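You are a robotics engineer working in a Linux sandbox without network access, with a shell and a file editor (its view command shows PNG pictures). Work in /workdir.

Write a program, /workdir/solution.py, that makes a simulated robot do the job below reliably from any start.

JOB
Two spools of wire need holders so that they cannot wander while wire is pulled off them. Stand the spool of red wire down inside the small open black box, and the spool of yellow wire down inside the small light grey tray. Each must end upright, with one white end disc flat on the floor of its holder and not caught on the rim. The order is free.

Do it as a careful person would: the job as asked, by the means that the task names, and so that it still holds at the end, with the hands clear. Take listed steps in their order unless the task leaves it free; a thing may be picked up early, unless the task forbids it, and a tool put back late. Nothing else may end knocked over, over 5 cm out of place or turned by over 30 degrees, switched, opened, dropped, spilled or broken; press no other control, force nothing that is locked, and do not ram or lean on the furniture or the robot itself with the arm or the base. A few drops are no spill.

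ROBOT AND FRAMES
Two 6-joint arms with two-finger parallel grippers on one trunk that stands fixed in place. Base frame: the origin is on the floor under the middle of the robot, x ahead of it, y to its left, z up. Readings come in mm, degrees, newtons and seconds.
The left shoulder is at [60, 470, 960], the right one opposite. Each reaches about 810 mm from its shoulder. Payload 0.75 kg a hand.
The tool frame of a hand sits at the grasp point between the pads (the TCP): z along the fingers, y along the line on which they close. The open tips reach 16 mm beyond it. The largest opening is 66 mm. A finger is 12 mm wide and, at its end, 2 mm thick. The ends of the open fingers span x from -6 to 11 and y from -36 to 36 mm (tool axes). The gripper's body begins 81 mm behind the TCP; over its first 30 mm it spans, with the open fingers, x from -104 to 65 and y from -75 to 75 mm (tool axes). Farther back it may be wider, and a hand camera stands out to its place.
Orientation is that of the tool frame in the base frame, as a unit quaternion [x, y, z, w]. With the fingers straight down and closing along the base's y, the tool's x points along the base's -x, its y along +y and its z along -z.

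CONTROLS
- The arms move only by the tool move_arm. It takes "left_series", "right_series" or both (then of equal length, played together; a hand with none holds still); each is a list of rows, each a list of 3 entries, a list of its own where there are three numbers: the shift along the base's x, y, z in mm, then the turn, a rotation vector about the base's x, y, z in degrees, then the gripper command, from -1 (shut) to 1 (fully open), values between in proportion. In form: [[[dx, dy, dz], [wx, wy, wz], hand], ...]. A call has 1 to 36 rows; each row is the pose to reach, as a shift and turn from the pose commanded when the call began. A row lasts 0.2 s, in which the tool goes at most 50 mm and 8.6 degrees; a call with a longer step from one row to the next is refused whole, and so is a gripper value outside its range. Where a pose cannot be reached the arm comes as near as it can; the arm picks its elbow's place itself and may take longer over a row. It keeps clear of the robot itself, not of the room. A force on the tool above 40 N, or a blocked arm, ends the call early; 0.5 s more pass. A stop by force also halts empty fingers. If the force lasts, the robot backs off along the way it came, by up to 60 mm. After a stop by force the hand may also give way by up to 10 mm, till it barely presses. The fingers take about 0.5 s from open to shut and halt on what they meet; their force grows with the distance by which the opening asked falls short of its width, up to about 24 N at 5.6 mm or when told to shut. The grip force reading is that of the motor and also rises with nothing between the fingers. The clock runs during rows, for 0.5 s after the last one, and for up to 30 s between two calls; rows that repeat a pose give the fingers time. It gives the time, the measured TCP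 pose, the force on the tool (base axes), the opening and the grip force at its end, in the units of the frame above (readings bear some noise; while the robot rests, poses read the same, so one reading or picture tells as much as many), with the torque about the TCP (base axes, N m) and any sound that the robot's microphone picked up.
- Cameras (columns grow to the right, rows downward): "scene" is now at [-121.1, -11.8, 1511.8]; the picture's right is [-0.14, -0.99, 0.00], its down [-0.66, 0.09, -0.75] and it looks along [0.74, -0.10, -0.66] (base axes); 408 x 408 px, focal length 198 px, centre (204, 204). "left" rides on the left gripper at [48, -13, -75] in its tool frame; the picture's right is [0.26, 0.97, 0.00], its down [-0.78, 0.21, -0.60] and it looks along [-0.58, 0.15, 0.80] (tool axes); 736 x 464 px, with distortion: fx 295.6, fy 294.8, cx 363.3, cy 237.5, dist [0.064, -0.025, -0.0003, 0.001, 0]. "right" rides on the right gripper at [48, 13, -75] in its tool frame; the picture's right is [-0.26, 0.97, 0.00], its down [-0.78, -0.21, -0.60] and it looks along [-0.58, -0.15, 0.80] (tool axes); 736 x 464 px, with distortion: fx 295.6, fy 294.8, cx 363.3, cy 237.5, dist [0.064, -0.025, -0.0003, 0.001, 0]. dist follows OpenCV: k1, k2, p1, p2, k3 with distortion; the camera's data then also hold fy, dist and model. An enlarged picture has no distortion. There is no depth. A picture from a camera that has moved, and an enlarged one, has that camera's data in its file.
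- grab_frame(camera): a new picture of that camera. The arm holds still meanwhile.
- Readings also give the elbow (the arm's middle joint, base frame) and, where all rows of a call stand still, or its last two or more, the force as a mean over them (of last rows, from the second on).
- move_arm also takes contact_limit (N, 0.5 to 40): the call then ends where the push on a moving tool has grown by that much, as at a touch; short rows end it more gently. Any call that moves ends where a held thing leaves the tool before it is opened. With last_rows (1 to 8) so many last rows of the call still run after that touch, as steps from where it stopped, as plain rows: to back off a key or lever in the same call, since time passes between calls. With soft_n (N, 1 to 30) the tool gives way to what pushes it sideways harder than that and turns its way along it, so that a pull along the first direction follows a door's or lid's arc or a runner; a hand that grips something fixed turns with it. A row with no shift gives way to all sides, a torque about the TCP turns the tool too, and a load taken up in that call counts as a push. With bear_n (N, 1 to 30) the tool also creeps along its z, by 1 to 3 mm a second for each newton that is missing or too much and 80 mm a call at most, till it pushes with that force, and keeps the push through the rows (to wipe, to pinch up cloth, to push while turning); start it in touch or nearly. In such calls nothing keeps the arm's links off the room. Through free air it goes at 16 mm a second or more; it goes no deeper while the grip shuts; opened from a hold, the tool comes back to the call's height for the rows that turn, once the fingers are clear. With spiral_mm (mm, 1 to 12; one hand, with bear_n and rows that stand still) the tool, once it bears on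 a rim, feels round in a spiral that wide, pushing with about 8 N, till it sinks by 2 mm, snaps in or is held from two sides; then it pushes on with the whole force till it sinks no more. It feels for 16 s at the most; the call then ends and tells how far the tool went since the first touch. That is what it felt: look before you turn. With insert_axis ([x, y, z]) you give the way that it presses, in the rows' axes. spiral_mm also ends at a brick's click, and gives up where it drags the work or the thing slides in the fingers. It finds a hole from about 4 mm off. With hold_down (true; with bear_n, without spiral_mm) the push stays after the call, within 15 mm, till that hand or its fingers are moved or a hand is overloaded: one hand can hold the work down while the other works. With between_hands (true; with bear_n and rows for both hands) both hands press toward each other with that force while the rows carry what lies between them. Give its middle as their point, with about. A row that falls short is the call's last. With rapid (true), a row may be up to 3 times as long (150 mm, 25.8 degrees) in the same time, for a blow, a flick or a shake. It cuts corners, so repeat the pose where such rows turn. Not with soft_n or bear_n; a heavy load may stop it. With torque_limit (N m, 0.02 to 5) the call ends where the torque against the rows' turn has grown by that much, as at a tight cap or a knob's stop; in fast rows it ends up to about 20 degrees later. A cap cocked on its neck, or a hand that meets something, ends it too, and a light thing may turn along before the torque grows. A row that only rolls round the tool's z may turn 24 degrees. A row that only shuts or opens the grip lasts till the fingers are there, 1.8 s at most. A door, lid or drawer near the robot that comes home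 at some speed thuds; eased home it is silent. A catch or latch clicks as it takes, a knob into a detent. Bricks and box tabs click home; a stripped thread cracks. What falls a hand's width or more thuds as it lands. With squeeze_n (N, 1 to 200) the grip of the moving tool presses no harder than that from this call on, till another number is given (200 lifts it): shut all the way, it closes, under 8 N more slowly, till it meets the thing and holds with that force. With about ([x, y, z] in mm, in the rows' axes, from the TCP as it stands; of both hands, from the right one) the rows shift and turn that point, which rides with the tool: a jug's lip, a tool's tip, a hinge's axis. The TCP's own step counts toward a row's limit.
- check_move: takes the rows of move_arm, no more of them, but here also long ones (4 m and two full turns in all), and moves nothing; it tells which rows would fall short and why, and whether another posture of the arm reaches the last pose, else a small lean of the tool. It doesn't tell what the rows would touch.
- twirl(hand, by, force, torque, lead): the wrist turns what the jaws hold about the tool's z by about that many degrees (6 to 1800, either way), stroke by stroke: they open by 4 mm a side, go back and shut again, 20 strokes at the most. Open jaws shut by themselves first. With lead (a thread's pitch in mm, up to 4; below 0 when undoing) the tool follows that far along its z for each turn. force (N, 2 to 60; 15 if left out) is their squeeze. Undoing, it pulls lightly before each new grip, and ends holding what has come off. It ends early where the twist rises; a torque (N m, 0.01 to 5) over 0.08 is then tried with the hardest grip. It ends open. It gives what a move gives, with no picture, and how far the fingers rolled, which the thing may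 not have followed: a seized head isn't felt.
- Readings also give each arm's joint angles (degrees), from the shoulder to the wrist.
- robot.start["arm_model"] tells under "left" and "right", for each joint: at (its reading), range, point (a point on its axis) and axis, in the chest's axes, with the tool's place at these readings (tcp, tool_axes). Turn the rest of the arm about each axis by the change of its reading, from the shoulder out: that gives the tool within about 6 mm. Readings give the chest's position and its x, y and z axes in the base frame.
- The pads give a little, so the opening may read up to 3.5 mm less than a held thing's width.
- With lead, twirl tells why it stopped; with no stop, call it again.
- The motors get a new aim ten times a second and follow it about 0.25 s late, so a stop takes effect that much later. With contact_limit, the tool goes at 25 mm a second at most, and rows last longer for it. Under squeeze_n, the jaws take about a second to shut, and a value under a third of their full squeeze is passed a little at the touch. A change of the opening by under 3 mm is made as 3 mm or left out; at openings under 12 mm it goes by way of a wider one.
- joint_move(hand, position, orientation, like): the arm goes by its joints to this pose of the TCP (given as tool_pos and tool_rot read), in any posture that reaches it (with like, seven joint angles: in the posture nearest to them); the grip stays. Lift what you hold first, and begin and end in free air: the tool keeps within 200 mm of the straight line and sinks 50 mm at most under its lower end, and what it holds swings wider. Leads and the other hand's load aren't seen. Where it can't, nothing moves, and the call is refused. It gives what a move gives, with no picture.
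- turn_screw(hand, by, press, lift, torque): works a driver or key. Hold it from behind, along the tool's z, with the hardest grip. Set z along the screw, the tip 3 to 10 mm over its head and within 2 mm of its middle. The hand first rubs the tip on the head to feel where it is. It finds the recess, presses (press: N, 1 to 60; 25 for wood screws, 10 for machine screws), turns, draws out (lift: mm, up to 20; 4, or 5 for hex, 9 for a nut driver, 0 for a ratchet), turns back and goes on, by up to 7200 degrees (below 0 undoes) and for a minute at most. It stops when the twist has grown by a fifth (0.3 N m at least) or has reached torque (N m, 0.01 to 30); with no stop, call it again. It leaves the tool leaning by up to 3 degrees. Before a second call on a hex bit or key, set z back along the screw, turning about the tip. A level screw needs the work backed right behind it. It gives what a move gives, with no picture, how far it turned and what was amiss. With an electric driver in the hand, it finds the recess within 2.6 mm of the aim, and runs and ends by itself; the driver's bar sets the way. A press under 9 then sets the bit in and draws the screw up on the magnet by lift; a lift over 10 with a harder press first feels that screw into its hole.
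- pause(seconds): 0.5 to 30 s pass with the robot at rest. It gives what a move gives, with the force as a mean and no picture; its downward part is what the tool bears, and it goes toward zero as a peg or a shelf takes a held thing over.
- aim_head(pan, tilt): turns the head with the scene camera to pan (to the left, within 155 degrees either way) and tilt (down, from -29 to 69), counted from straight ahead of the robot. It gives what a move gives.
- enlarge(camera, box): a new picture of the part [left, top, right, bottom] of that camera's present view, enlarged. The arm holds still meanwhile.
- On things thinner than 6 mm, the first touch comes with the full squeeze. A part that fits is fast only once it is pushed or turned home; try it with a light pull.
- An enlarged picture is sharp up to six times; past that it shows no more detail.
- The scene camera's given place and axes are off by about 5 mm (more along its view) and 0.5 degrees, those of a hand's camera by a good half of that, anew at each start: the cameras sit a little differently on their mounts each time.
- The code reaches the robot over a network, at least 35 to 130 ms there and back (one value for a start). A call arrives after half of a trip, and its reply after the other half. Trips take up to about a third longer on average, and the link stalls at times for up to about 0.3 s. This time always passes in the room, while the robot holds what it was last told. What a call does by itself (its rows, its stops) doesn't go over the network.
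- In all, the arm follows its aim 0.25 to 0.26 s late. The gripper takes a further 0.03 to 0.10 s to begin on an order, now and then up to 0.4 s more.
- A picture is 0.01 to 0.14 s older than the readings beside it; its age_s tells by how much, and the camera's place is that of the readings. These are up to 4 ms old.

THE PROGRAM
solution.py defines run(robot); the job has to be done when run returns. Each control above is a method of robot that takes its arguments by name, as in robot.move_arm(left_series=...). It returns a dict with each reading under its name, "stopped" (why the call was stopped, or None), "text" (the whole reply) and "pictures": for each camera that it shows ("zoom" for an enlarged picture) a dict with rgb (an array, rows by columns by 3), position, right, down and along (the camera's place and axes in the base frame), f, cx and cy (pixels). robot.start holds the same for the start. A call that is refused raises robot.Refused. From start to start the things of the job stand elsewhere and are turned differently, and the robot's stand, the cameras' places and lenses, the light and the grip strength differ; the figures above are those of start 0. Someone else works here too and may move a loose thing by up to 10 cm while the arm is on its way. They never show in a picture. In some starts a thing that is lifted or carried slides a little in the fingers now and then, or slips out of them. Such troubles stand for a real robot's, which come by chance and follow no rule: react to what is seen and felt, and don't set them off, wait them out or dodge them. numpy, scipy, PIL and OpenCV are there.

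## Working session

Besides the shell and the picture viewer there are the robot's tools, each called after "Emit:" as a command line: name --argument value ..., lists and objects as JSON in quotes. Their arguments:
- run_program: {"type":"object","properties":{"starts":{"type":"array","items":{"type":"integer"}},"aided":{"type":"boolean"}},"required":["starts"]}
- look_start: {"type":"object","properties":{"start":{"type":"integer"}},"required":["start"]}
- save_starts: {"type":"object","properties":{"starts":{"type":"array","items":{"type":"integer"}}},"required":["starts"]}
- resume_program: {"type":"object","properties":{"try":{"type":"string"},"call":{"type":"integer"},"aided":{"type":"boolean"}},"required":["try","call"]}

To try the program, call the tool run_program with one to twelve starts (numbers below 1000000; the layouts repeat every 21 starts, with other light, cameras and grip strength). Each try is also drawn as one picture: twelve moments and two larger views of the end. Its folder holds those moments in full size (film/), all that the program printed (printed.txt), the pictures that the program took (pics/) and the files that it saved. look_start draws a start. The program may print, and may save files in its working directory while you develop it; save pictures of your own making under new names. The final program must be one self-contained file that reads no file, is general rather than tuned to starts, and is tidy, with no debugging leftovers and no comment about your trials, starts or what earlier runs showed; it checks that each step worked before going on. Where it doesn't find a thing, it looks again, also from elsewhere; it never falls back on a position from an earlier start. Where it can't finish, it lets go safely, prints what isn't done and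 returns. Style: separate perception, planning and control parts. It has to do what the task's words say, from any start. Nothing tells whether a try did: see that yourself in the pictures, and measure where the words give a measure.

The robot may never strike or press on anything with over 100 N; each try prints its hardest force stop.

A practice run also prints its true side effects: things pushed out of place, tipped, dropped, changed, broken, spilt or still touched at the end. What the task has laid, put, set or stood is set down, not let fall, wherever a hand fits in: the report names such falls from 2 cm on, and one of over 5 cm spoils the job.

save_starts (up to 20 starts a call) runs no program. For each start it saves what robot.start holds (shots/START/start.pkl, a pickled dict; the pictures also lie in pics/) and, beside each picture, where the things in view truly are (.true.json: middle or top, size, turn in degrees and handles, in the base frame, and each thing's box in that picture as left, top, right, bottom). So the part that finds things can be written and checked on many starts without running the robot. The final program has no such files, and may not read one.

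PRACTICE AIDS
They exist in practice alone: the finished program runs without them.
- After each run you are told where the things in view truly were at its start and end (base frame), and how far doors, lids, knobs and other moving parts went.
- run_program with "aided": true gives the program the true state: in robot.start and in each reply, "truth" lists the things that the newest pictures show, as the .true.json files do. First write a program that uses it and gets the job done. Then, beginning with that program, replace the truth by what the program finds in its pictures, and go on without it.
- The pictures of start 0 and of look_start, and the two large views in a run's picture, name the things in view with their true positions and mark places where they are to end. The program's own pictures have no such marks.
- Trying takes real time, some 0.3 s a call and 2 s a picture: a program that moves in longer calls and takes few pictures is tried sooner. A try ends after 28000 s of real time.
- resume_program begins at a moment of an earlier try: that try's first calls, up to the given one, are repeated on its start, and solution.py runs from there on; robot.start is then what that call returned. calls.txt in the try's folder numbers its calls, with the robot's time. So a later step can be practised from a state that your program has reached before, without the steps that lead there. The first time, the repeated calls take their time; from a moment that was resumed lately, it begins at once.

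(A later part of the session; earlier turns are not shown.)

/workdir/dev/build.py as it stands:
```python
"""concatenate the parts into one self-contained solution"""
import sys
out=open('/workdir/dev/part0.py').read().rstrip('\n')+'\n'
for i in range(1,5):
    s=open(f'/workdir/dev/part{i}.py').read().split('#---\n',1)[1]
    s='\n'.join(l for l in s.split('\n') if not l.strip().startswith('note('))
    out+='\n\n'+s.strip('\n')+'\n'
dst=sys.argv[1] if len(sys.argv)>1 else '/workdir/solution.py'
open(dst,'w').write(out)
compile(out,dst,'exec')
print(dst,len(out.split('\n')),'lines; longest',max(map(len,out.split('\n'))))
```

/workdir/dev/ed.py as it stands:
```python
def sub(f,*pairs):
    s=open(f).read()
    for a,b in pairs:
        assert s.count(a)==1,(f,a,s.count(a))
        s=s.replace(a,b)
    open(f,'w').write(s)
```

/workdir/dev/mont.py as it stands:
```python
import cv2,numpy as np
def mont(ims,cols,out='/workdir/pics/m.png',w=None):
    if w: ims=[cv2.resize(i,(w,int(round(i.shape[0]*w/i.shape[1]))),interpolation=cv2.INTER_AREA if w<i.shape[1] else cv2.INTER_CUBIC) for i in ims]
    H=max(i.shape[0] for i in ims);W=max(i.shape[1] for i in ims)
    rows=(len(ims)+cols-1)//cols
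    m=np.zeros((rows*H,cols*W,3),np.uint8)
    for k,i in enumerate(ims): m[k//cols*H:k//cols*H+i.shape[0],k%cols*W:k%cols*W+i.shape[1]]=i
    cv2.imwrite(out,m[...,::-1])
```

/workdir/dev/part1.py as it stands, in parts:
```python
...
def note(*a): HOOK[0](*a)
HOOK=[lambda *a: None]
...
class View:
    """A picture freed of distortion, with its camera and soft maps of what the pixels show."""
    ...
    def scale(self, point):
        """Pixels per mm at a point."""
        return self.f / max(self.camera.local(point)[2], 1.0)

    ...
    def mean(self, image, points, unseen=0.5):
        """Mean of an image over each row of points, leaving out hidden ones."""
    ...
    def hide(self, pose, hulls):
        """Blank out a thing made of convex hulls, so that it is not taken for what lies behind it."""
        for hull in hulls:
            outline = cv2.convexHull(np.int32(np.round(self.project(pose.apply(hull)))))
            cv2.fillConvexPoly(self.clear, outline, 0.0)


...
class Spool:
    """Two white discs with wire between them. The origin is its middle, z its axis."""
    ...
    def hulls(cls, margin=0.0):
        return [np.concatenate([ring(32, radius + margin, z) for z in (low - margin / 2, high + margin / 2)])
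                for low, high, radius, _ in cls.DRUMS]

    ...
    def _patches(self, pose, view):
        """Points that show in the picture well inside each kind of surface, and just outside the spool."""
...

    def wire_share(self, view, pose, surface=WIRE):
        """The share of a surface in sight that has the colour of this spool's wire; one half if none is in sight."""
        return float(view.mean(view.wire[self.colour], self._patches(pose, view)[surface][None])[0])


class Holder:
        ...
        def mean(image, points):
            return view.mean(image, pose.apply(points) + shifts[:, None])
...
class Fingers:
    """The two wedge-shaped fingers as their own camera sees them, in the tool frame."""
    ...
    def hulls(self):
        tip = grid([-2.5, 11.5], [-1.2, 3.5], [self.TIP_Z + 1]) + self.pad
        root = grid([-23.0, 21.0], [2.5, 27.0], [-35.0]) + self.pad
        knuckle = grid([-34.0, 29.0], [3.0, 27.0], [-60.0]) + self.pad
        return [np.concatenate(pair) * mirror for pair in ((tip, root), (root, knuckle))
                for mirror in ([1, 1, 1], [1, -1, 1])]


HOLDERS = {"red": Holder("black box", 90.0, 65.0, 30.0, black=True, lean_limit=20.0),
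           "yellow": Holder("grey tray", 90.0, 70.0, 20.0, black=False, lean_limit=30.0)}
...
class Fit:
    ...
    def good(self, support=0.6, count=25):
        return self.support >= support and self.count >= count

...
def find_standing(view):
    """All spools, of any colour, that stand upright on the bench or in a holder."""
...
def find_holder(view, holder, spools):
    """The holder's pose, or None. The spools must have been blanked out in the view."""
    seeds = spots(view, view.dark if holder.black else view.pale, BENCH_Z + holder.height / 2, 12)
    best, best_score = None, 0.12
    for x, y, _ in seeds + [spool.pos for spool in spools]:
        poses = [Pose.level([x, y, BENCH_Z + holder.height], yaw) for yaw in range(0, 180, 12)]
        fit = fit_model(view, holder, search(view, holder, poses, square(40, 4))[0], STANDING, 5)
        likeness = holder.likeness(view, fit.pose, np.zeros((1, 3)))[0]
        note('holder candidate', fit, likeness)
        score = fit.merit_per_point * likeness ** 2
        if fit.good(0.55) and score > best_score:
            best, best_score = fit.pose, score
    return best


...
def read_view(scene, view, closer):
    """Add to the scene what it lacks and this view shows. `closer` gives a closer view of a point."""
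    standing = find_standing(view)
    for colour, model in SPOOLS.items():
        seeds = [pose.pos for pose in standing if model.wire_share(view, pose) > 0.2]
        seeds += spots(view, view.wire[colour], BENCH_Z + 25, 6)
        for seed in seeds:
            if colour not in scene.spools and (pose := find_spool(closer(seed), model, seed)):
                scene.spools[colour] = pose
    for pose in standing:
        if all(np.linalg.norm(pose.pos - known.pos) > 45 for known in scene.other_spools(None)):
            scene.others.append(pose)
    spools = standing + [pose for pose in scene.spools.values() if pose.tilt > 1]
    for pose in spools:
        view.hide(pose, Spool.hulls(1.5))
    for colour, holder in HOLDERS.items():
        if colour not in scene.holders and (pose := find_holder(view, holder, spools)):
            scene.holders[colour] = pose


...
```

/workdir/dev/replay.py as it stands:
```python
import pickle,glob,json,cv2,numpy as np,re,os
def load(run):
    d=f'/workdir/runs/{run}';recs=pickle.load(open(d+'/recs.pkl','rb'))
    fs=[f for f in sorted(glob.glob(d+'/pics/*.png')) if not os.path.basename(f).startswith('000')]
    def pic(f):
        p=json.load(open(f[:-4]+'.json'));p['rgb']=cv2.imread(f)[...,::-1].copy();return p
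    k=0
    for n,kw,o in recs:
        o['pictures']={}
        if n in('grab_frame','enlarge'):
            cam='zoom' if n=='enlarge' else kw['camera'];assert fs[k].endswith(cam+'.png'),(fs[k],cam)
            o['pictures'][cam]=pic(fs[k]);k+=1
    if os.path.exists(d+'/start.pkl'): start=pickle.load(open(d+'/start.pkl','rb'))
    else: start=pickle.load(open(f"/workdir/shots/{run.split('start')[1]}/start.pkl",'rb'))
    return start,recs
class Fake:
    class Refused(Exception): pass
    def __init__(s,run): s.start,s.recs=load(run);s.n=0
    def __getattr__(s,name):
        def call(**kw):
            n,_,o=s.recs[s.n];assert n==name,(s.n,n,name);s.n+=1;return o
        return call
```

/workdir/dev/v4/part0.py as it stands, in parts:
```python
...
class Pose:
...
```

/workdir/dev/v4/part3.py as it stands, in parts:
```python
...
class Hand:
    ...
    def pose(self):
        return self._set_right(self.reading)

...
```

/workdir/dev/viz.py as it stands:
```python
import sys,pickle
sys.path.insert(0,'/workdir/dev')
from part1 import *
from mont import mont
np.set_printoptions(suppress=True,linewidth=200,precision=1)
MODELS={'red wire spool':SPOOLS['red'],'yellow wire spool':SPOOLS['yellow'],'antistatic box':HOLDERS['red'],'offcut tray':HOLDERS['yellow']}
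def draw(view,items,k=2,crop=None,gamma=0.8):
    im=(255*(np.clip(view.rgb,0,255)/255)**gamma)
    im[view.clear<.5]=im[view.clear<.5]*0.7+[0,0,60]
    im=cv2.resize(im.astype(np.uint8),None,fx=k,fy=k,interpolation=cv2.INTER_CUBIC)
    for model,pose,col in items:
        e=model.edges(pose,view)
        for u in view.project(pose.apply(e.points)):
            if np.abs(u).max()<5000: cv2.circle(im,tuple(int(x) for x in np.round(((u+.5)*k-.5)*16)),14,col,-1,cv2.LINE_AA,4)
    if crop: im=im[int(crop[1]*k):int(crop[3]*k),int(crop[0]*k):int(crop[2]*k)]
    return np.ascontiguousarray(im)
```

```bash
cd /workdir/dev; python3 - <<'E'
from ed import sub
sub('part1.py',
('''    def wire_share(self, view, pose, surface=WIRE):
        """The share of a surface in sight that has the colour of this spool's wire; one half if none is in sight."""
        return float(view.mean(view.wire[self.colour], self._patches(pose, view)[surface][None])[0])
''','''    def wire_share(self, view, pose, surface=WIRE, unseen=0.5):
        """The share of a surface that has the colour of this spool's wire; `unseen` if none of it is in sight."""
        return float(view.mean(view.wire[self.colour], self._patches(pose, view)[surface][None], unseen)[0])
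'''),
('if model.wire_share(view, pose) > 0.2]','if model.wire_share(view, pose, unseen=0.0) > 0.2]'))
E
OMP_NUM_THREADS=1 python3 t22.py | cut -c1-170; python3 t21.py | tail -12 | cut -c1-120; grep -l blind ../runs/*/printed.txt; cat scen.json; cat wrapper_h.py
```

```text
266 cases 132s
BAD 017_start85 39 ('red', 'tilted') true 90 -> None sup 0.49 like 0.68 wire 0.98 9.858882984549979 0.016108494251966476
BAD 018_start22 67 ('red', 'tilted') true 90 -> None sup 0.39 like 0.91 wire 0.98 16.73477860786276 0.016139507293701172
('red', 'bench') 87 bad 0 min sup/like/wire [0.53 0.78 0.98] tilt err med/max 0.8 2.7 merit [45. 57. 59. 60.] around [0.02 0.02 0.02]
('red', 'seated') 43 bad 0 min sup/like/wire [0.77 0.8  0.63] tilt err med/max 1.1 2.8 merit [62. 66. 68. 69.] around [0.02 0.02 0.02]
('red', 'tilted') 21 bad 2 min sup/like/wire [0.39 0.68 0.88] tilt err med/max 0.5 7.6 merit [10. 17. 76. 76.] around [0.02 0.02 0.02]
('yellow', 'bench') 73 bad 0 min sup/like/wire [0.69 0.91 0.98] tilt err med/max 0.7 3.3 merit [44. 44. 57. 60.] around [0.02 0.02 0.02]
('yellow', 'seated') 34 bad 0 min sup/like/wire [0.72 0.77 0.96] tilt err med/max 1.1 2.9 merit [55. 57. 63. 65.] around [0.02 0.02 0.02]
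('yellow', 'tilted') 8 bad 0 min sup/like/wire [0.74 0.69 0.98] tilt err med/max 0.4 3.1 merit [60. 70. 85. 89.] around [0.02 0.02 0.02]
spool 0.8291139240506329 131 [496.05  87.5  779.  ] 1.3166208464218552
  likeness 0.7893423948688304 wire 0.5675775408744812 tilt 1.3166208464218552 around 0.016264721751213074
077_zoom red [495.92  87.58 779.  ] True
spool 0.8291139240506329 131 [496.05  87.5  779.  ] 1.3166208464218552
  likeness 0.596882190952318 wire 0.018662389367818832 tilt 1.3166208464218552 around 0.016264721751213074
077_zoom yellow [495.92  87.58 779.  ] False
spool 0.8974358974358975 140 [ 429.32 -212.94  779.  ] 0.9222583115383917
  likeness 0.6175945176106311 wire 0.018592296168208122 tilt 0.9222583115383917 around 0.016160883009433746
078_zoom red [ 429.27 -212.8   779.  ] False
spool 0.8974358974358975 140 [ 429.32 -212.94  779.  ] 0.9222583115383917
  likeness 0.9778010355150825 wire 0.981407642364502 tilt 0.9222583115383917 around 0.016160883009433746
078_zoom yellow [ 429.27 -212.8   779.  ] True
../runs/012_start44/printed.txt
../runs/014_start44/printed.txt
{"86":{"colour":"red","script":[{"flip":true},{"flip":true,"leans":[25]}]},"91":{"colour":"yellow","script":[{"flip":true},{"flip":true,"leans":[25]}]}}
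import sys
sys.path.insert(0,'/workdir/dev')
import devtrace, part4, harness
def run(robot):
    harness.install(part4)
    devtrace.run_traced(part4,robot)
```

```bash
cd /workdir/dev; cat ../runs/014_start44/printed.txt | head -3; echo '{"128":{"blind":7},"140":{"blind":7},"143":{"colour":"yellow","off":[0,30],"only":false},"146":{"colour":"red","off":[0,24],"only":false}}' > scen.json; cp wrapper_h.py ../solution.py
```

```text
{'blind': 7}
red spool: the spool is not to be seen where it was
red spool in the black box: done
```

Emit:
run_program --starts '[128,140,143,146]' --aided true

```text
start 128: the program ran to its end; ended at 101 s after 68 calls; force stops 0; side effects: none; picture: runs/025_start128/film.png
truly, at the start (base frame, mm): red wire spool middle [355.0, 170.0, 779.0], turned -48.0 degrees; antistatic box top [464.0, 87.0, 762.0], turned 70.0 degrees; yellow wire spool middle [271.0, -58.0, 779.0], turned 13.0 degrees; offcut tray top [454.0, -65.0, 762.0], turned -126.0 degrees; offcut tray middle [454.0, -65.0, 770.0], turned -126.0 degrees; antistatic brush middle [570.0, -115.0, 773.0], turned -15.0 degrees; antistatic box middle [464.0, 87.0, 775.0], turned 70.0 degrees; antistatic box lid middle [560.0, -230.0, 764.0], turned -90.0 degrees; flux remover spray trigger middle [695.0, -96.0, 940.0], turned to -0.0 degrees (shut 0.0, open 20.0); green wire spool middle [615.0, 20.0, 779.0], turned -90.0 degrees; index card middle [525.0, 285.0, 760.0], turned -90.0 degrees; flux remover spray middle [705.0, -125.0, 872.0], turned -70.0 degrees; cable offcut middle [393.0, 430.0, 762.0], turned -90.0 degrees; cable offcut middle [423.0, 430.0, 762.0], turned -90.0 degrees; sponge middle [685.0, -235.0, 776.0]; ink pad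 middle [640.0, 185.0, 768.0], turned -90.0 degrees
truly, at the end (base frame, mm): red wire spool middle [464.0, 86.0, 781.0], turned -42.0 degrees; antistatic box top [464.0, 87.0, 762.0], turned 70.0 degrees; yellow wire spool middle [454.0, -66.0, 781.0], turned -5.0 degrees; offcut tray top [454.0, -65.0, 762.0], turned -126.0 degrees; index card middle [525.0, 285.0, 760.0], turned -90.0 degrees; antistatic box lid middle [560.0, -230.0, 764.0], turned -90.0 degrees; antistatic box middle [464.0, 87.0, 775.0], turned 70.0 degrees; offcut tray middle [454.0, -65.0, 770.0], turned -126.0 degrees
truly, parts that move: flux remover spray trigger turns from 0 (shut) to 20 (open) degrees: -0 at the start, -0 to -0 on the way, -0 at the end
{'blind': 7}
red spool in the black box: done
yellow spool in the grey tray: done

start 140: the program ran to its end; ended at 125 s after 82 calls; force stops 0; side effects: none; picture: runs/025_start140/film.png
truly, at the start (base frame, mm): red wire spool middle [447.0, 171.0, 779.0], turned -80.0 degrees; antistatic box top [355.0, 82.0, 762.0], turned 82.0 degrees; yellow wire spool middle [315.0, -192.0, 779.0], turned -8.0 degrees; offcut tray top [443.0, -84.0, 762.0], turned 97.0 degrees; antistatic box middle [355.0, 82.0, 775.0], turned 82.0 degrees; offcut tray middle [443.0, -84.0, 770.0], turned 97.0 degrees; antistatic box lid middle [560.0, -230.0, 764.0], turned -90.0 degrees; antistatic brush middle [570.0, -115.0, 773.0], turned -15.0 degrees; flux remover spray trigger middle [694.0, -96.0, 940.0], turned to -0.0 degrees (shut 0.0, open 20.0)
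truly, at the end (base frame, mm): red wire spool middle [356.0, 81.0, 781.0], turned -109.0 degrees; antistatic box top [355.0, 82.0, 762.0], turned 82.0 degrees; yellow wire spool middle [443.0, -84.0, 781.0], turned -7.0 degrees; offcut tray top [443.0, -84.0, 762.0], turned 97.0 degrees; index card middle [525.0, 285.0, 760.0], turned -90.0 degrees; antistatic box middle [355.0, 82.0, 775.0], turned 82.0 degrees; antistatic box lid middle [560.0, -230.0, 764.0], turned -90.0 degrees; offcut tray middle [443.0, -84.0, 770.0], turned 97.0 degrees
truly, parts that move: flux remover spray trigger turns from 0 (shut) to 20 (open) degrees: -0 at the start, -0 to -0 on the way, -0 at the end
{'blind': 7}
red spool: the spool is not to be seen where it was
red spool in the black box: done
yellow spool in the grey tray: done

start 143: the program ran to its end; ended at 133 s after 87 calls; force stops 0; side effects: none; picture: runs/025_start143/film.png
truly, at the start (base frame, mm): red wire spool middle [247.0, 29.0, 779.0], turned -87.0 degrees; antistatic box top [489.0, 87.0, 762.0], turned -84.0 degrees; yellow wire spool middle [320.0, -79.0, 779.0], turned -153.0 degrees; offcut tray top [426.0, -212.0, 762.0], turned -168.0 degrees; offcut tray middle [426.0, -212.0, 770.0], turned -168.0 degrees; antistatic box lid middle [560.0, -230.0, 764.0], turned -90.0 degrees; antistatic brush middle [570.0, -115.0, 773.0], turned -15.0 degrees; sponge middle [685.0, -235.0, 776.0]; flux remover spray middle [705.0, -125.0, 872.0], turned -70.0 degrees; antistatic box middle [489.0, 87.0, 775.0], turned -84.0 degrees; green wire spool middle [615.0, 20.0, 779.0], turned -90.0 degrees; green radio module middle [730.0, -60.0, 762.0], turned -87.0 degrees;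 index card middle [525.0, 285.0, 760.0], turned -90.0 degrees; speed sensor board middle [805.0, -237.0, 765.0], turned -90.0 degrees
truly, at the end (base frame, mm): red wire spool middle [488.0, 88.0, 781.0], turned -36.0 degrees; antistatic box top [489.0, 87.0, 762.0], turned -84.0 degrees; yellow wire spool middle [430.0, -213.0, 781.0], turned -157.0 degrees; offcut tray top [430.0, -213.0, 762.0], turned -169.0 degrees; offcut tray middle [430.0, -213.0, 770.0], turned -169.0 degrees; index card middle [525.0, 285.0, 760.0], turned -90.0 degrees; antistatic box lid middle [560.0, -230.0, 764.0], turned -90.0 degrees
{'colour': 'yellow', 'off': [0, 30], 'only': False}
yellow spool: HARNESS drop
red spool in the black box: done
yellow spool in the grey tray: done

start 146: the program ran to its end; ended at 356 s after 219 calls; force stops 0; side effects: none; picture: runs/025_start146/film.png
truly, at the start (base frame, mm): red wire spool middle [448.0, -38.0, 779.0], turned 87.0 degrees; antistatic box top [517.0, 119.0, 762.0], turned 171.0 degrees; yellow wire spool middle [369.0, -64.0, 779.0], turned -156.0 degrees; offcut tray top [514.0, -173.0, 762.0], turned -77.0 degrees; antistatic box middle [517.0, 119.0, 775.0], turned 171.0 degrees; offcut tray middle [514.0, -173.0, 770.0], turned -77.0 degrees; index card middle [575.0, 235.0, 760.0], turned -90.0 degrees; cable offcut middle [443.0, 380.0, 762.0], turned -90.0 degrees; antistatic brush middle [620.0, -165.0, 773.0], turned -15.0 degrees; cable offcut middle [473.0, 380.0, 762.0], turned -90.0 degrees; ink pad middle [690.0, 135.0, 768.0], turned -90.0 degrees; antistatic box lid middle [610.0, -280.0, 764.0], turned -90.0 degrees; green wire spool middle [665.0, -30.0, 779.0],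 turned -90.0 degrees; flux remover spray trigger middle [744.0, -146.0, 940.0], turned to -0.0 degrees (shut 0.0, open 20.0); rubber stamp middle [690.0, 250.0, 799.0], turned -90.0 degrees
truly, at the end (base frame, mm): red wire spool middle [518.0, 121.0, 781.0], turned 20.0 degrees; antistatic box top [518.0, 122.0, 762.0], turned 172.0 degrees; yellow wire spool middle [514.0, -173.0, 781.0], turned 179.0 degrees; offcut tray top [514.0, -173.0, 762.0], turned -77.0 degrees; offcut tray middle [514.0, -173.0, 770.0], turned -77.0 degrees; index card middle [575.0, 235.0, 760.0], turned -90.0 degrees; antistatic box middle [518.0, 122.0, 775.0], turned 172.0 degrees; antistatic box lid middle [610.0, -280.0, 764.0], turned -90.0 degrees
truly, parts that move: flux remover spray trigger turns from 0 (shut) to 20 (open) degrees: -0 at the start, -0 to -0 on the way, -0 at the end
{'colour': 'red', 'off': [0, 24], 'only': False}
red spool: stopped in row 8 (left hand): the held thing left the tool; the commanded pose is now the measured one
red spool: HARNESS drop
red spool: the spool is not to be seen where it was
red spool in the black box: done
yellow spool in the grey tray: done
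```

```bash
cd /workdir/dev; python3 summ.py 025_start146 025_start143 | cut -c1-260; grep -h "scene\|TRUTH" ../runs/025_start146/log.txt | sed 's/array//g; s/  */ /g' | cut -c1-230; grep -h "scene" ../runs/025_start1{28,40}/log.txt | sed 's/array//g; s/  */ /g' | cut -c1-230
```

```text
== 025_start143 end [87 131.8] s
          [ 1. , -0.1,  0. ],          [-0. ,  0. ,  1. ]]), pos=array([476.4,  88.9, 790. ])), support=np.float64(1.0), count=138, merit=np.float64(106.22513269577811)) 0.88462806          [ 0.,  1.,  0.],          [-0., -0.,  1.]]), pos=array([148.3, 311.4, 
  7 plan yellow right True [ 416.4 -210.6 780. ] lean 0 gc 0.0 cost 0.16 | picks 5 gap 54.3          [ 1. , -0.1,  0. ],          [-0. ,  0. ,  1. ]]), pos=array([476.4,  88.9, 790. ])), support=np.float64(1.0), count=138, merit=np.float64(106.91226065616755))
  31 plan red left True [476.4 88.9 790. ] lean 0 gc 0.0 cost 1.59 | picks 4 gap 54.9 | pl 5 touch 3.0 0.66 | seated [ 1.2 1.3 -27.3] 0.95          [ 1., -0.,  0.],          [-0.,  0.,  1.]]), pos=array([160.8, 297.5, 790. ])), support=np.float64(0.37272727272
  61 plan yellow right True [ 419.5 -208.8 780. ] lean 0 gc 12.0 cost 15.49 | picks 4 gap 54.6 | pl 3 touch 3.0 -0.35 | seated [ 1. 0.2 -17.6] 0.46          [ 1., -0., -0.],          [ 0.,  0.,  1.]]), pos=array([160.8, 295.9, 790. ])), support=np.float64(0.34
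  minsup {'spoolSpool': (0.81, 128, '60'), 'fitSpool': (0.92, 114, '57'), 'heldSpool': (0.97, 111, '22'), 'fitHolder': (0.89, 59, '50')}
== 025_start146 end [219 351.8] 
          [ 0.2, -1. , -0. ],          [-0. , -0. ,  1. ]]), pos=array([517.3, 116. , 790. ])), support=np.float64(1.0), count=138, merit=np.float64(120.57694361940436)) 0.9082118          [ 0.2, -1. , -0. ],          [-0. , -0. ,  1. ]]), pos=array([517.3, 11
  7 plan red left True [517.3 116. 790. ] lean 20 gc 12.0 cost 27.39 | picks 5 gap 54.7 | 22 !! move_arm ['stopped in row 8 (left hand): the held thing left the tool; the commanded po          [ 0.2, -1. , -0. ],          [-0. , -0. ,  1. ]]), pos=array([517.2
  31 plan red left True [517.2 116. 790. ] lean 15 gc 0.0 cost 19.11 | picks 4 gap 54.3          [ 0.1, -1. , -0. ],          [-0. , -0. ,  1. ]]), pos=array([518.4, 119.5, 790. ])), support=np.float64(0.8695652173913043), count=120, merit=np.float64(80.835371
  77 plan yellow right True [ 515.5 -181.2 780. ] lean 0 gc 0.0 cost 0.24 | picks 4 gap 54.3 | pl 3 touch 3.0 0.92 | seated [ -0.4 -0.3 -17.4] 0.16          [ 0.1, -1. , -0. ],          [-0. , -0. ,  1. ]]), pos=array([518.4, 119.5, 790. ])), support=np.float6
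  111 plan red left False [390. 132. 760.] lean 0.0 gc 70.0 cost 120.26          [ 0.1, -1. , -0. ],          [-0. , -0. ,  1. ]]), pos=array([518.4, 119.6, 790. ])), support=np.float64(0.8695652173913043), count=120, merit=np.float64(80.27961437414697)) 0.634
  143 plan red left False [394. 148. 760.] lean 0.0 gc 70.0 cost 86.77 | picks 4 gap 37.7 touch 3.0 -0.93 touch 7.0 -0.95          [ 0.1, -1. , -0. ],          [-0. , -0. ,  1. ]]), pos=array([517.9, 118.7, 790. ])), support=np.float64(1.0), count=138, merit=n
  168 plan red left False [362. 252. 760.] lean -50 gc 0.0 cost 46.76 | picks 4 gap 54.3 touch 3.0 0.85          [ 0.1, -1. , -0. ],          [-0. , -0. ,  1. ]]), pos=array([517.8, 118.6, 790. ])), support=np.float64(1.0), count=138, merit=np.float64(118.6073
  190 plan red left True [517.8 118.6 790. ] lean 0 gc 0.0 cost 5.34 | picks 4 gap 54.7 | pl 4 touch 3.0 0.48 | seated [ -0.4 0.2 -26.7] 0.14          [ 1. ,  0.3, -0. ],          [ 0. , -0. ,  1. ]]), pos=array([ 571.1, -191.3,  790. ])), support=np.float64(0
  minsup {'spoolSpool': (0.09, 9, '127'), 'fitSpool': (0.47, 47, '113'), 'heldSpool': (0.89, 118, '21'), 'fitHolder': (0.85, 56, '209')}
[5 8.7] TRUTH [('redool', [448.0, -38.0, 779.0], 0, 87.0), ('yelool', [369.0, -64.0, 779.0], 0, -156.0), ('offray', [514.0, -173.0, 770.0], 0, -77.0), ('antbox', [517.0, 119.0, 775.0], 0, 171.0)]
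[7 8.7] scene {'red': (([448.6, -43.4, 779. ]), 0, 0), 'yellow': (([368. , -69.7, 779. ]), 0, 0)} {'red': (([517.3, 116. , 790. ]), 171), 'yellow': (([ 515.5, -181.2, 780. ]), 103)}
[28 46.6] TRUTH [('redool', [496.0, 36.0, 779.0], 0, 90.0), ('yelool', [369.0, -64.0, 779.0], 0, -156.0), ('offray', [514.0, -173.0, 770.0], 0, -77.0), ('antbox', [517.0, 119.0, 775.0], 0, 171.0)]
[31 46.6] scene {'red': (([497.2, 31.8, 779. ]), 0, 0), 'yellow': (([368. , -69.7, 779. ]), 0, 0)} {'red': (([517.2, 116. , 790. ]), 171), 'yellow': (([ 515.4, -180.7, 780. ]), 103)}
[51 89.0] TRUTH [('redool', [532.0, 119.0, 790.0], 90, -8.0), ('yelool', [369.0, -64.0, 779.0], 0, -156.0), ('offray', [514.0, -173.0, 770.0], 0, -77.0), ('antbox', [518.0, 122.0, 775.0], 0, 172.0)]
[77 118.7] scene {'yellow': (([368. , -69.7, 779. ]), 0, 0), 'red': (([533.9, 130.7, 787.9]), 90, 83)} {'red': (([518.4, 119.5, 790. ]), 172), 'yellow': (([ 515.5, -181.2, 780. ]), 103)}
[102 156.6] TRUTH [('redool', [532.0, 119.0, 790.0], 90, -8.0), ('yelool', [514.0, -173.0, 781.0], 0, 179.0), ('offray', [514.0, -173.0, 770.0], 0, -77.0), ('antbox', [518.0, 122.0, 775.0], 0, 172.0)]
[111 156.6] scene {'yellow': (([ 519.1, -181.9, 779. ]), 0, 0), 'red': (([526.9, 108.1, 791.8]), 105, 71)} {'red': (([518.4, 119.5, 790. ]), 172), 'yellow': (([ 515.2, -180.8, 780. ]), 103)}
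[117 182.1] TRUTH [('redool', [532.0, 119.0, 790.0], 90, -8.0), ('yelool', [514.0, -173.0, 781.0], 0, 179.0), ('offray', [514.0, -173.0, 770.0], 0, -77.0), ('antbox', [518.0, 122.0, 775.0], 0, 172.0)]
[143 213.9] scene {'yellow': (([ 519.1, -181.8, 779. ]), 0, 0), 'red': (([532.4, 129. , 789.3]), 95, 80)} {'red': (([518.4, 119.6, 790. ]), 172), 'yellow': (([ 515.2, -180.8, 780. ]), 103)}
[165 259.0] TRUTH [('redool', [396.0, 145.0, 787.0], 90, 106.0), ('yelool', [514.0, -173.0, 781.0], 0, 179.0), ('offray', [514.0, -173.0, 770.0], 0, -77.0), ('antbox', [518.0, 122.0, 775.0], 0, 172.0)]
[168 259.0] scene {'red': (([393.3, 142.8, 788.4]), 89, -164), 'yellow': (([ 519.1, -181.8, 779. ]), 0, 0)} {'red': (([517.9, 118.7, 790. ]), 172), 'yellow': (([ 515.3, -180.7, 780. ]), 103)}
[187 303.5] TRUTH [('redool', [366.0, 256.0, 779.0], 0, 115.0), ('yelool', [514.0, -173.0, 781.0], 0, 179.0), ('offray', [514.0, -173.0, 770.0], 0, -77.0), ('antbox', [518.0, 122.0, 775.0], 0, 172.0)]
[190 303.5] scene {'red': (([364.4, 254.6, 779. ]), 0, 0), 'yellow': (([ 519.1, -181.8, 779. ]), 0, 0)} {'red': (([517.8, 118.6, 790. ]), 172), 'yellow': (([ 515.3, -180.8, 780. ]), 103)}
[216 351.8] TRUTH [('redool', [518.0, 121.0, 781.0], 0, 20.0), ('yelool', [514.0, -173.0, 781.0], 0, 179.0), ('offray', [514.0, -173.0, 770.0], 0, -77.0), ('antbox', [518.0, 122.0, 775.0], 0, 172.0)]
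[219 351.8] scene {'red': (([521.3, 119.1, 779. ]), 0, 0), 'yellow': (([ 519.1, -181.8, 779. ]), 0, 0)} {'red': (([518.4, 118.7, 790. ]), 172), 'yellow': (([ 515.2, -180.7, 780. ]), 103)}
[14 21.7] scene {'red': (([350.5, 167.9, 779. ]), 0, 0), 'yellow': (([274.8, -65.8, 779. ]), 0, 0)} {'red': (([462.8, 88.6, 790. ]), 72), 'yellow': (([495.7, 268.4, 780. ]), 92)}
[42 59.0] scene {'red': (([464.7, 101.4, 779. ]), 0, 0), 'yellow': (([269.9, -43.9, 779. ]), 0, 0)} {'red': (([462.7, 101.8, 790. ]), 70), 'yellow': (([452. , -49.8, 780. ]), 54)}
[68 99.5] scene {'red': (([464.7, 101.4, 779. ]), 0, 0), 'yellow': (([453.9, -50.9, 779. ]), 0, 0)} {'red': (([462.8, 101.7, 790. ]), 70), 'yellow': (([452.3, -49.9, 780. ]), 54)}
[16 27.9] scene {'red': (([459. , 184.2, 779. ]), 0, 0), 'yellow': (([ 317.6, -166.5, 779. ]), 0, 0)} {'red': (([361.6, 93.7, 790. ]), 81), 'yellow': (([443.4, -54.3, 780. ]), 97)}
[26 42.6] scene {'red': (([404.4, 251.5, 779. ]), 0, 0), 'yellow': (([ 324.4, -181.3, 779. ]), 0, 0)} {'red': (([364.2, 94.2, 790. ]), 82), 'yellow': (([452.7, -72.4, 780. ]), 97)}
[54 83.8] scene {'red': (([404.4, 251.4, 779. ]), 0, 0), 'yellow': (([455.5, -72.6, 779. ]), 0, 0)} {'red': (([364.2, 94.1, 790. ]), 82), 'yellow': (([452.9, -72.5, 780. ]), 97)}
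[82 123.9] scene {'red': (([367.7, 93.1, 779. ]), 0, 0), 'yellow': (([455.5, -72.6, 779. ]), 0, 0)} {'red': (([364.7, 94.1, 790. ]), 82), 'yellow': (([452.8, -72.4, 780. ]), 97)}
```

```bash
cd /workdir/dev; cat > t30.py <<'E'
"""offline: holder candidates in the hand views of surveys"""
from viz import *
import replay,glob,sys
from multiprocessing import Pool
def cases(run):
    start,recs=replay.load(run);known={};out=[]
    for i,(n,kw,o) in enumerate(recs):
        for t in o.get('truth',[]):
            if 'centre' in t: known[t['name']]=t
        if n=='grab_frame' and kw['camera']!='scene' and 925<o[kw['camera']+'_tool_pos'][2]<955 and o[kw['camera']+'_finger_gap']>60 and 'offcut tray' in known and 'antistatic box' in known:
            s=kw['camera'];v=View(o['pictures'][s]);v.hide(Pose(Rotation.from_quat(o[s+'_tool_rot']).as_matrix(),np.array(o[s+'_tool_pos'])),Fingers(66).hulls())
            st=find_standing(v)
            for p in st: v.hide(p,Spool.hulls(1.5))
            for c,name in(('red','antistatic box'),('yellow','offcut tray')):
                cand=[];HOOK[0]=lambda *a: cand.append(a);find_holder(v,HOLDERS[c],st);t=known[name]
                cs=[(f.merit_per_point*l*l,f.support,f.count,float(l),f.merit_per_point,np.linalg.norm((f.pose.pos-t['centre'])[:2]),v.scale(f.pose.pos)) for _,f,l in cand if f.good(0.5)]
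                for true in (1,0):
                    k=[x for x in cs if (x[5]<45)==true and x[0]>0.08]
                    if k: out.append((c,'true' if true else 'WRONG',run,i+1,max(k)))
    return out
if __name__=='__main__':
    runs=[r.split('/')[-1] for p in sys.argv[1:] for r in sorted(glob.glob('/workdir/runs/'+p+'*'))]
    with Pool(2) as P: R=sum(P.map(cases,runs,1),[])
    for r in sorted(R,key=lambda r:(r[0],r[1],r[4][0])): print(*r[:4],'score %.2f sup %.2f n %d like %.2f mpp %.2f d %.0f scale %.2f'%r[4])
E
OMP_NUM_THREADS=1 timeout 550 python3 t30.py 025 014_start44 012_start44 017 018
```

```text
multiprocessing.pool.RemoteTraceback: 
"""
Traceback (most recent call last):
  File "/workdir/dev/t30.py", line 10, in cases
    if n=='grab_frame' and kw['camera']!='scene' and 925<o[kw['camera']+'_tool_pos'][2]<955 and o[kw['camera']+'_finger_gap']>60 and 'offcut tray' in known and 'antistatic box' in known:
                                                         ~^^^^^^^^^^^^^^^^^^^^^^^^^^
KeyError: 'left_tool_pos'
"""

The above exception was the direct cause of the following exception:

Traceback (most recent call last):
  File "/workdir/dev/t30.py", line 23, in <module>
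    with Pool(2) as P: R=sum(P.map(cases,runs,1),[])
                             ~~~~~^^^^^^^^^^^^^^
KeyError: 'left_tool_pos'
```

```bash
cd /workdir/dev; python3 - <<'E'
from ed import sub
sub('t30.py',("        if n=='grab_frame' and","        if 'left_tool_pos' in o: rd=o\n        elif n=='grab_frame' and i>3: o={**rd,**o}\n        if i>3 and n=='grab_frame' and"))
E
OMP_NUM_THREADS=1 timeout 550 python3 t30.py 025 014_start44 012_start44 017 018 2>&1 | tail -50
```

```text
red true 025_start146 142 score 0.13 sup 0.82 n 113 like 0.62 mpp 0.35 d 18 scale 0.91
red true 025_start146 76 score 0.15 sup 0.84 n 116 like 0.62 mpp 0.38 d 18 scale 0.90
red true 014_start44 15 score 0.42 sup 0.78 n 76 like 0.87 mpp 0.56 d 5 scale 1.32
red true 012_start44 13 score 0.43 sup 0.96 n 133 like 0.90 mpp 0.53 d 2 scale 1.01
red true 025_start128 13 score 0.47 sup 1.00 n 138 like 0.94 mpp 0.53 d 2 scale 1.01
red true 014_start44 13 score 0.47 sup 0.99 n 137 like 0.91 mpp 0.57 d 2 scale 1.00
red true 025_start140 13 score 0.48 sup 0.88 n 122 like 0.94 mpp 0.54 d 13 scale 1.19
yellow WRONG 014_start44 15 score 0.13 sup 0.74 n 39 like 0.62 mpp 0.33 d 334 scale 1.05
yellow WRONG 025_start128 13 score 0.13 sup 0.66 n 51 like 0.72 mpp 0.25 d 337 scale 0.86
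yellow WRONG 012_start44 13 score 0.17 sup 0.65 n 51 like 0.74 mpp 0.31 d 334 scale 0.86
yellow true 025_start140 15 score 0.29 sup 0.64 n 54 like 0.79 mpp 0.47 d 26 scale 1.45
yellow true 014_start44 15 score 0.46 sup 0.95 n 57 like 0.86 mpp 0.62 d 11 scale 1.42
```

```bash
cd /workdir/dev; python3 - <<'E'
from ed import sub
sub('part1.py',
('''    """The holder's pose, or None. The spools must have been blanked out in the view."""
''','''    """The holder's pose, or None. The spools must have been blanked out in the view.

    White paper looks much like a grey holder, so that one has to fit better than a black one.
    """
'''),
('best, best_score = None, 0.12','best, best_score = None, 0.12 if holder.black else 0.21'),
("        note('holder candidate', fit, likeness)\n",""))
E
python3 build.py; mkdir -p v5; cp part*.py v5/; cd ..; grep -n "note\|HOOK\|truth\|open(" solution.py
```

```text
/workdir/solution.py 1468 lines; longest 117
5:Lengths are in mm and angles in degrees, in the robot's base frame unless noted.
```

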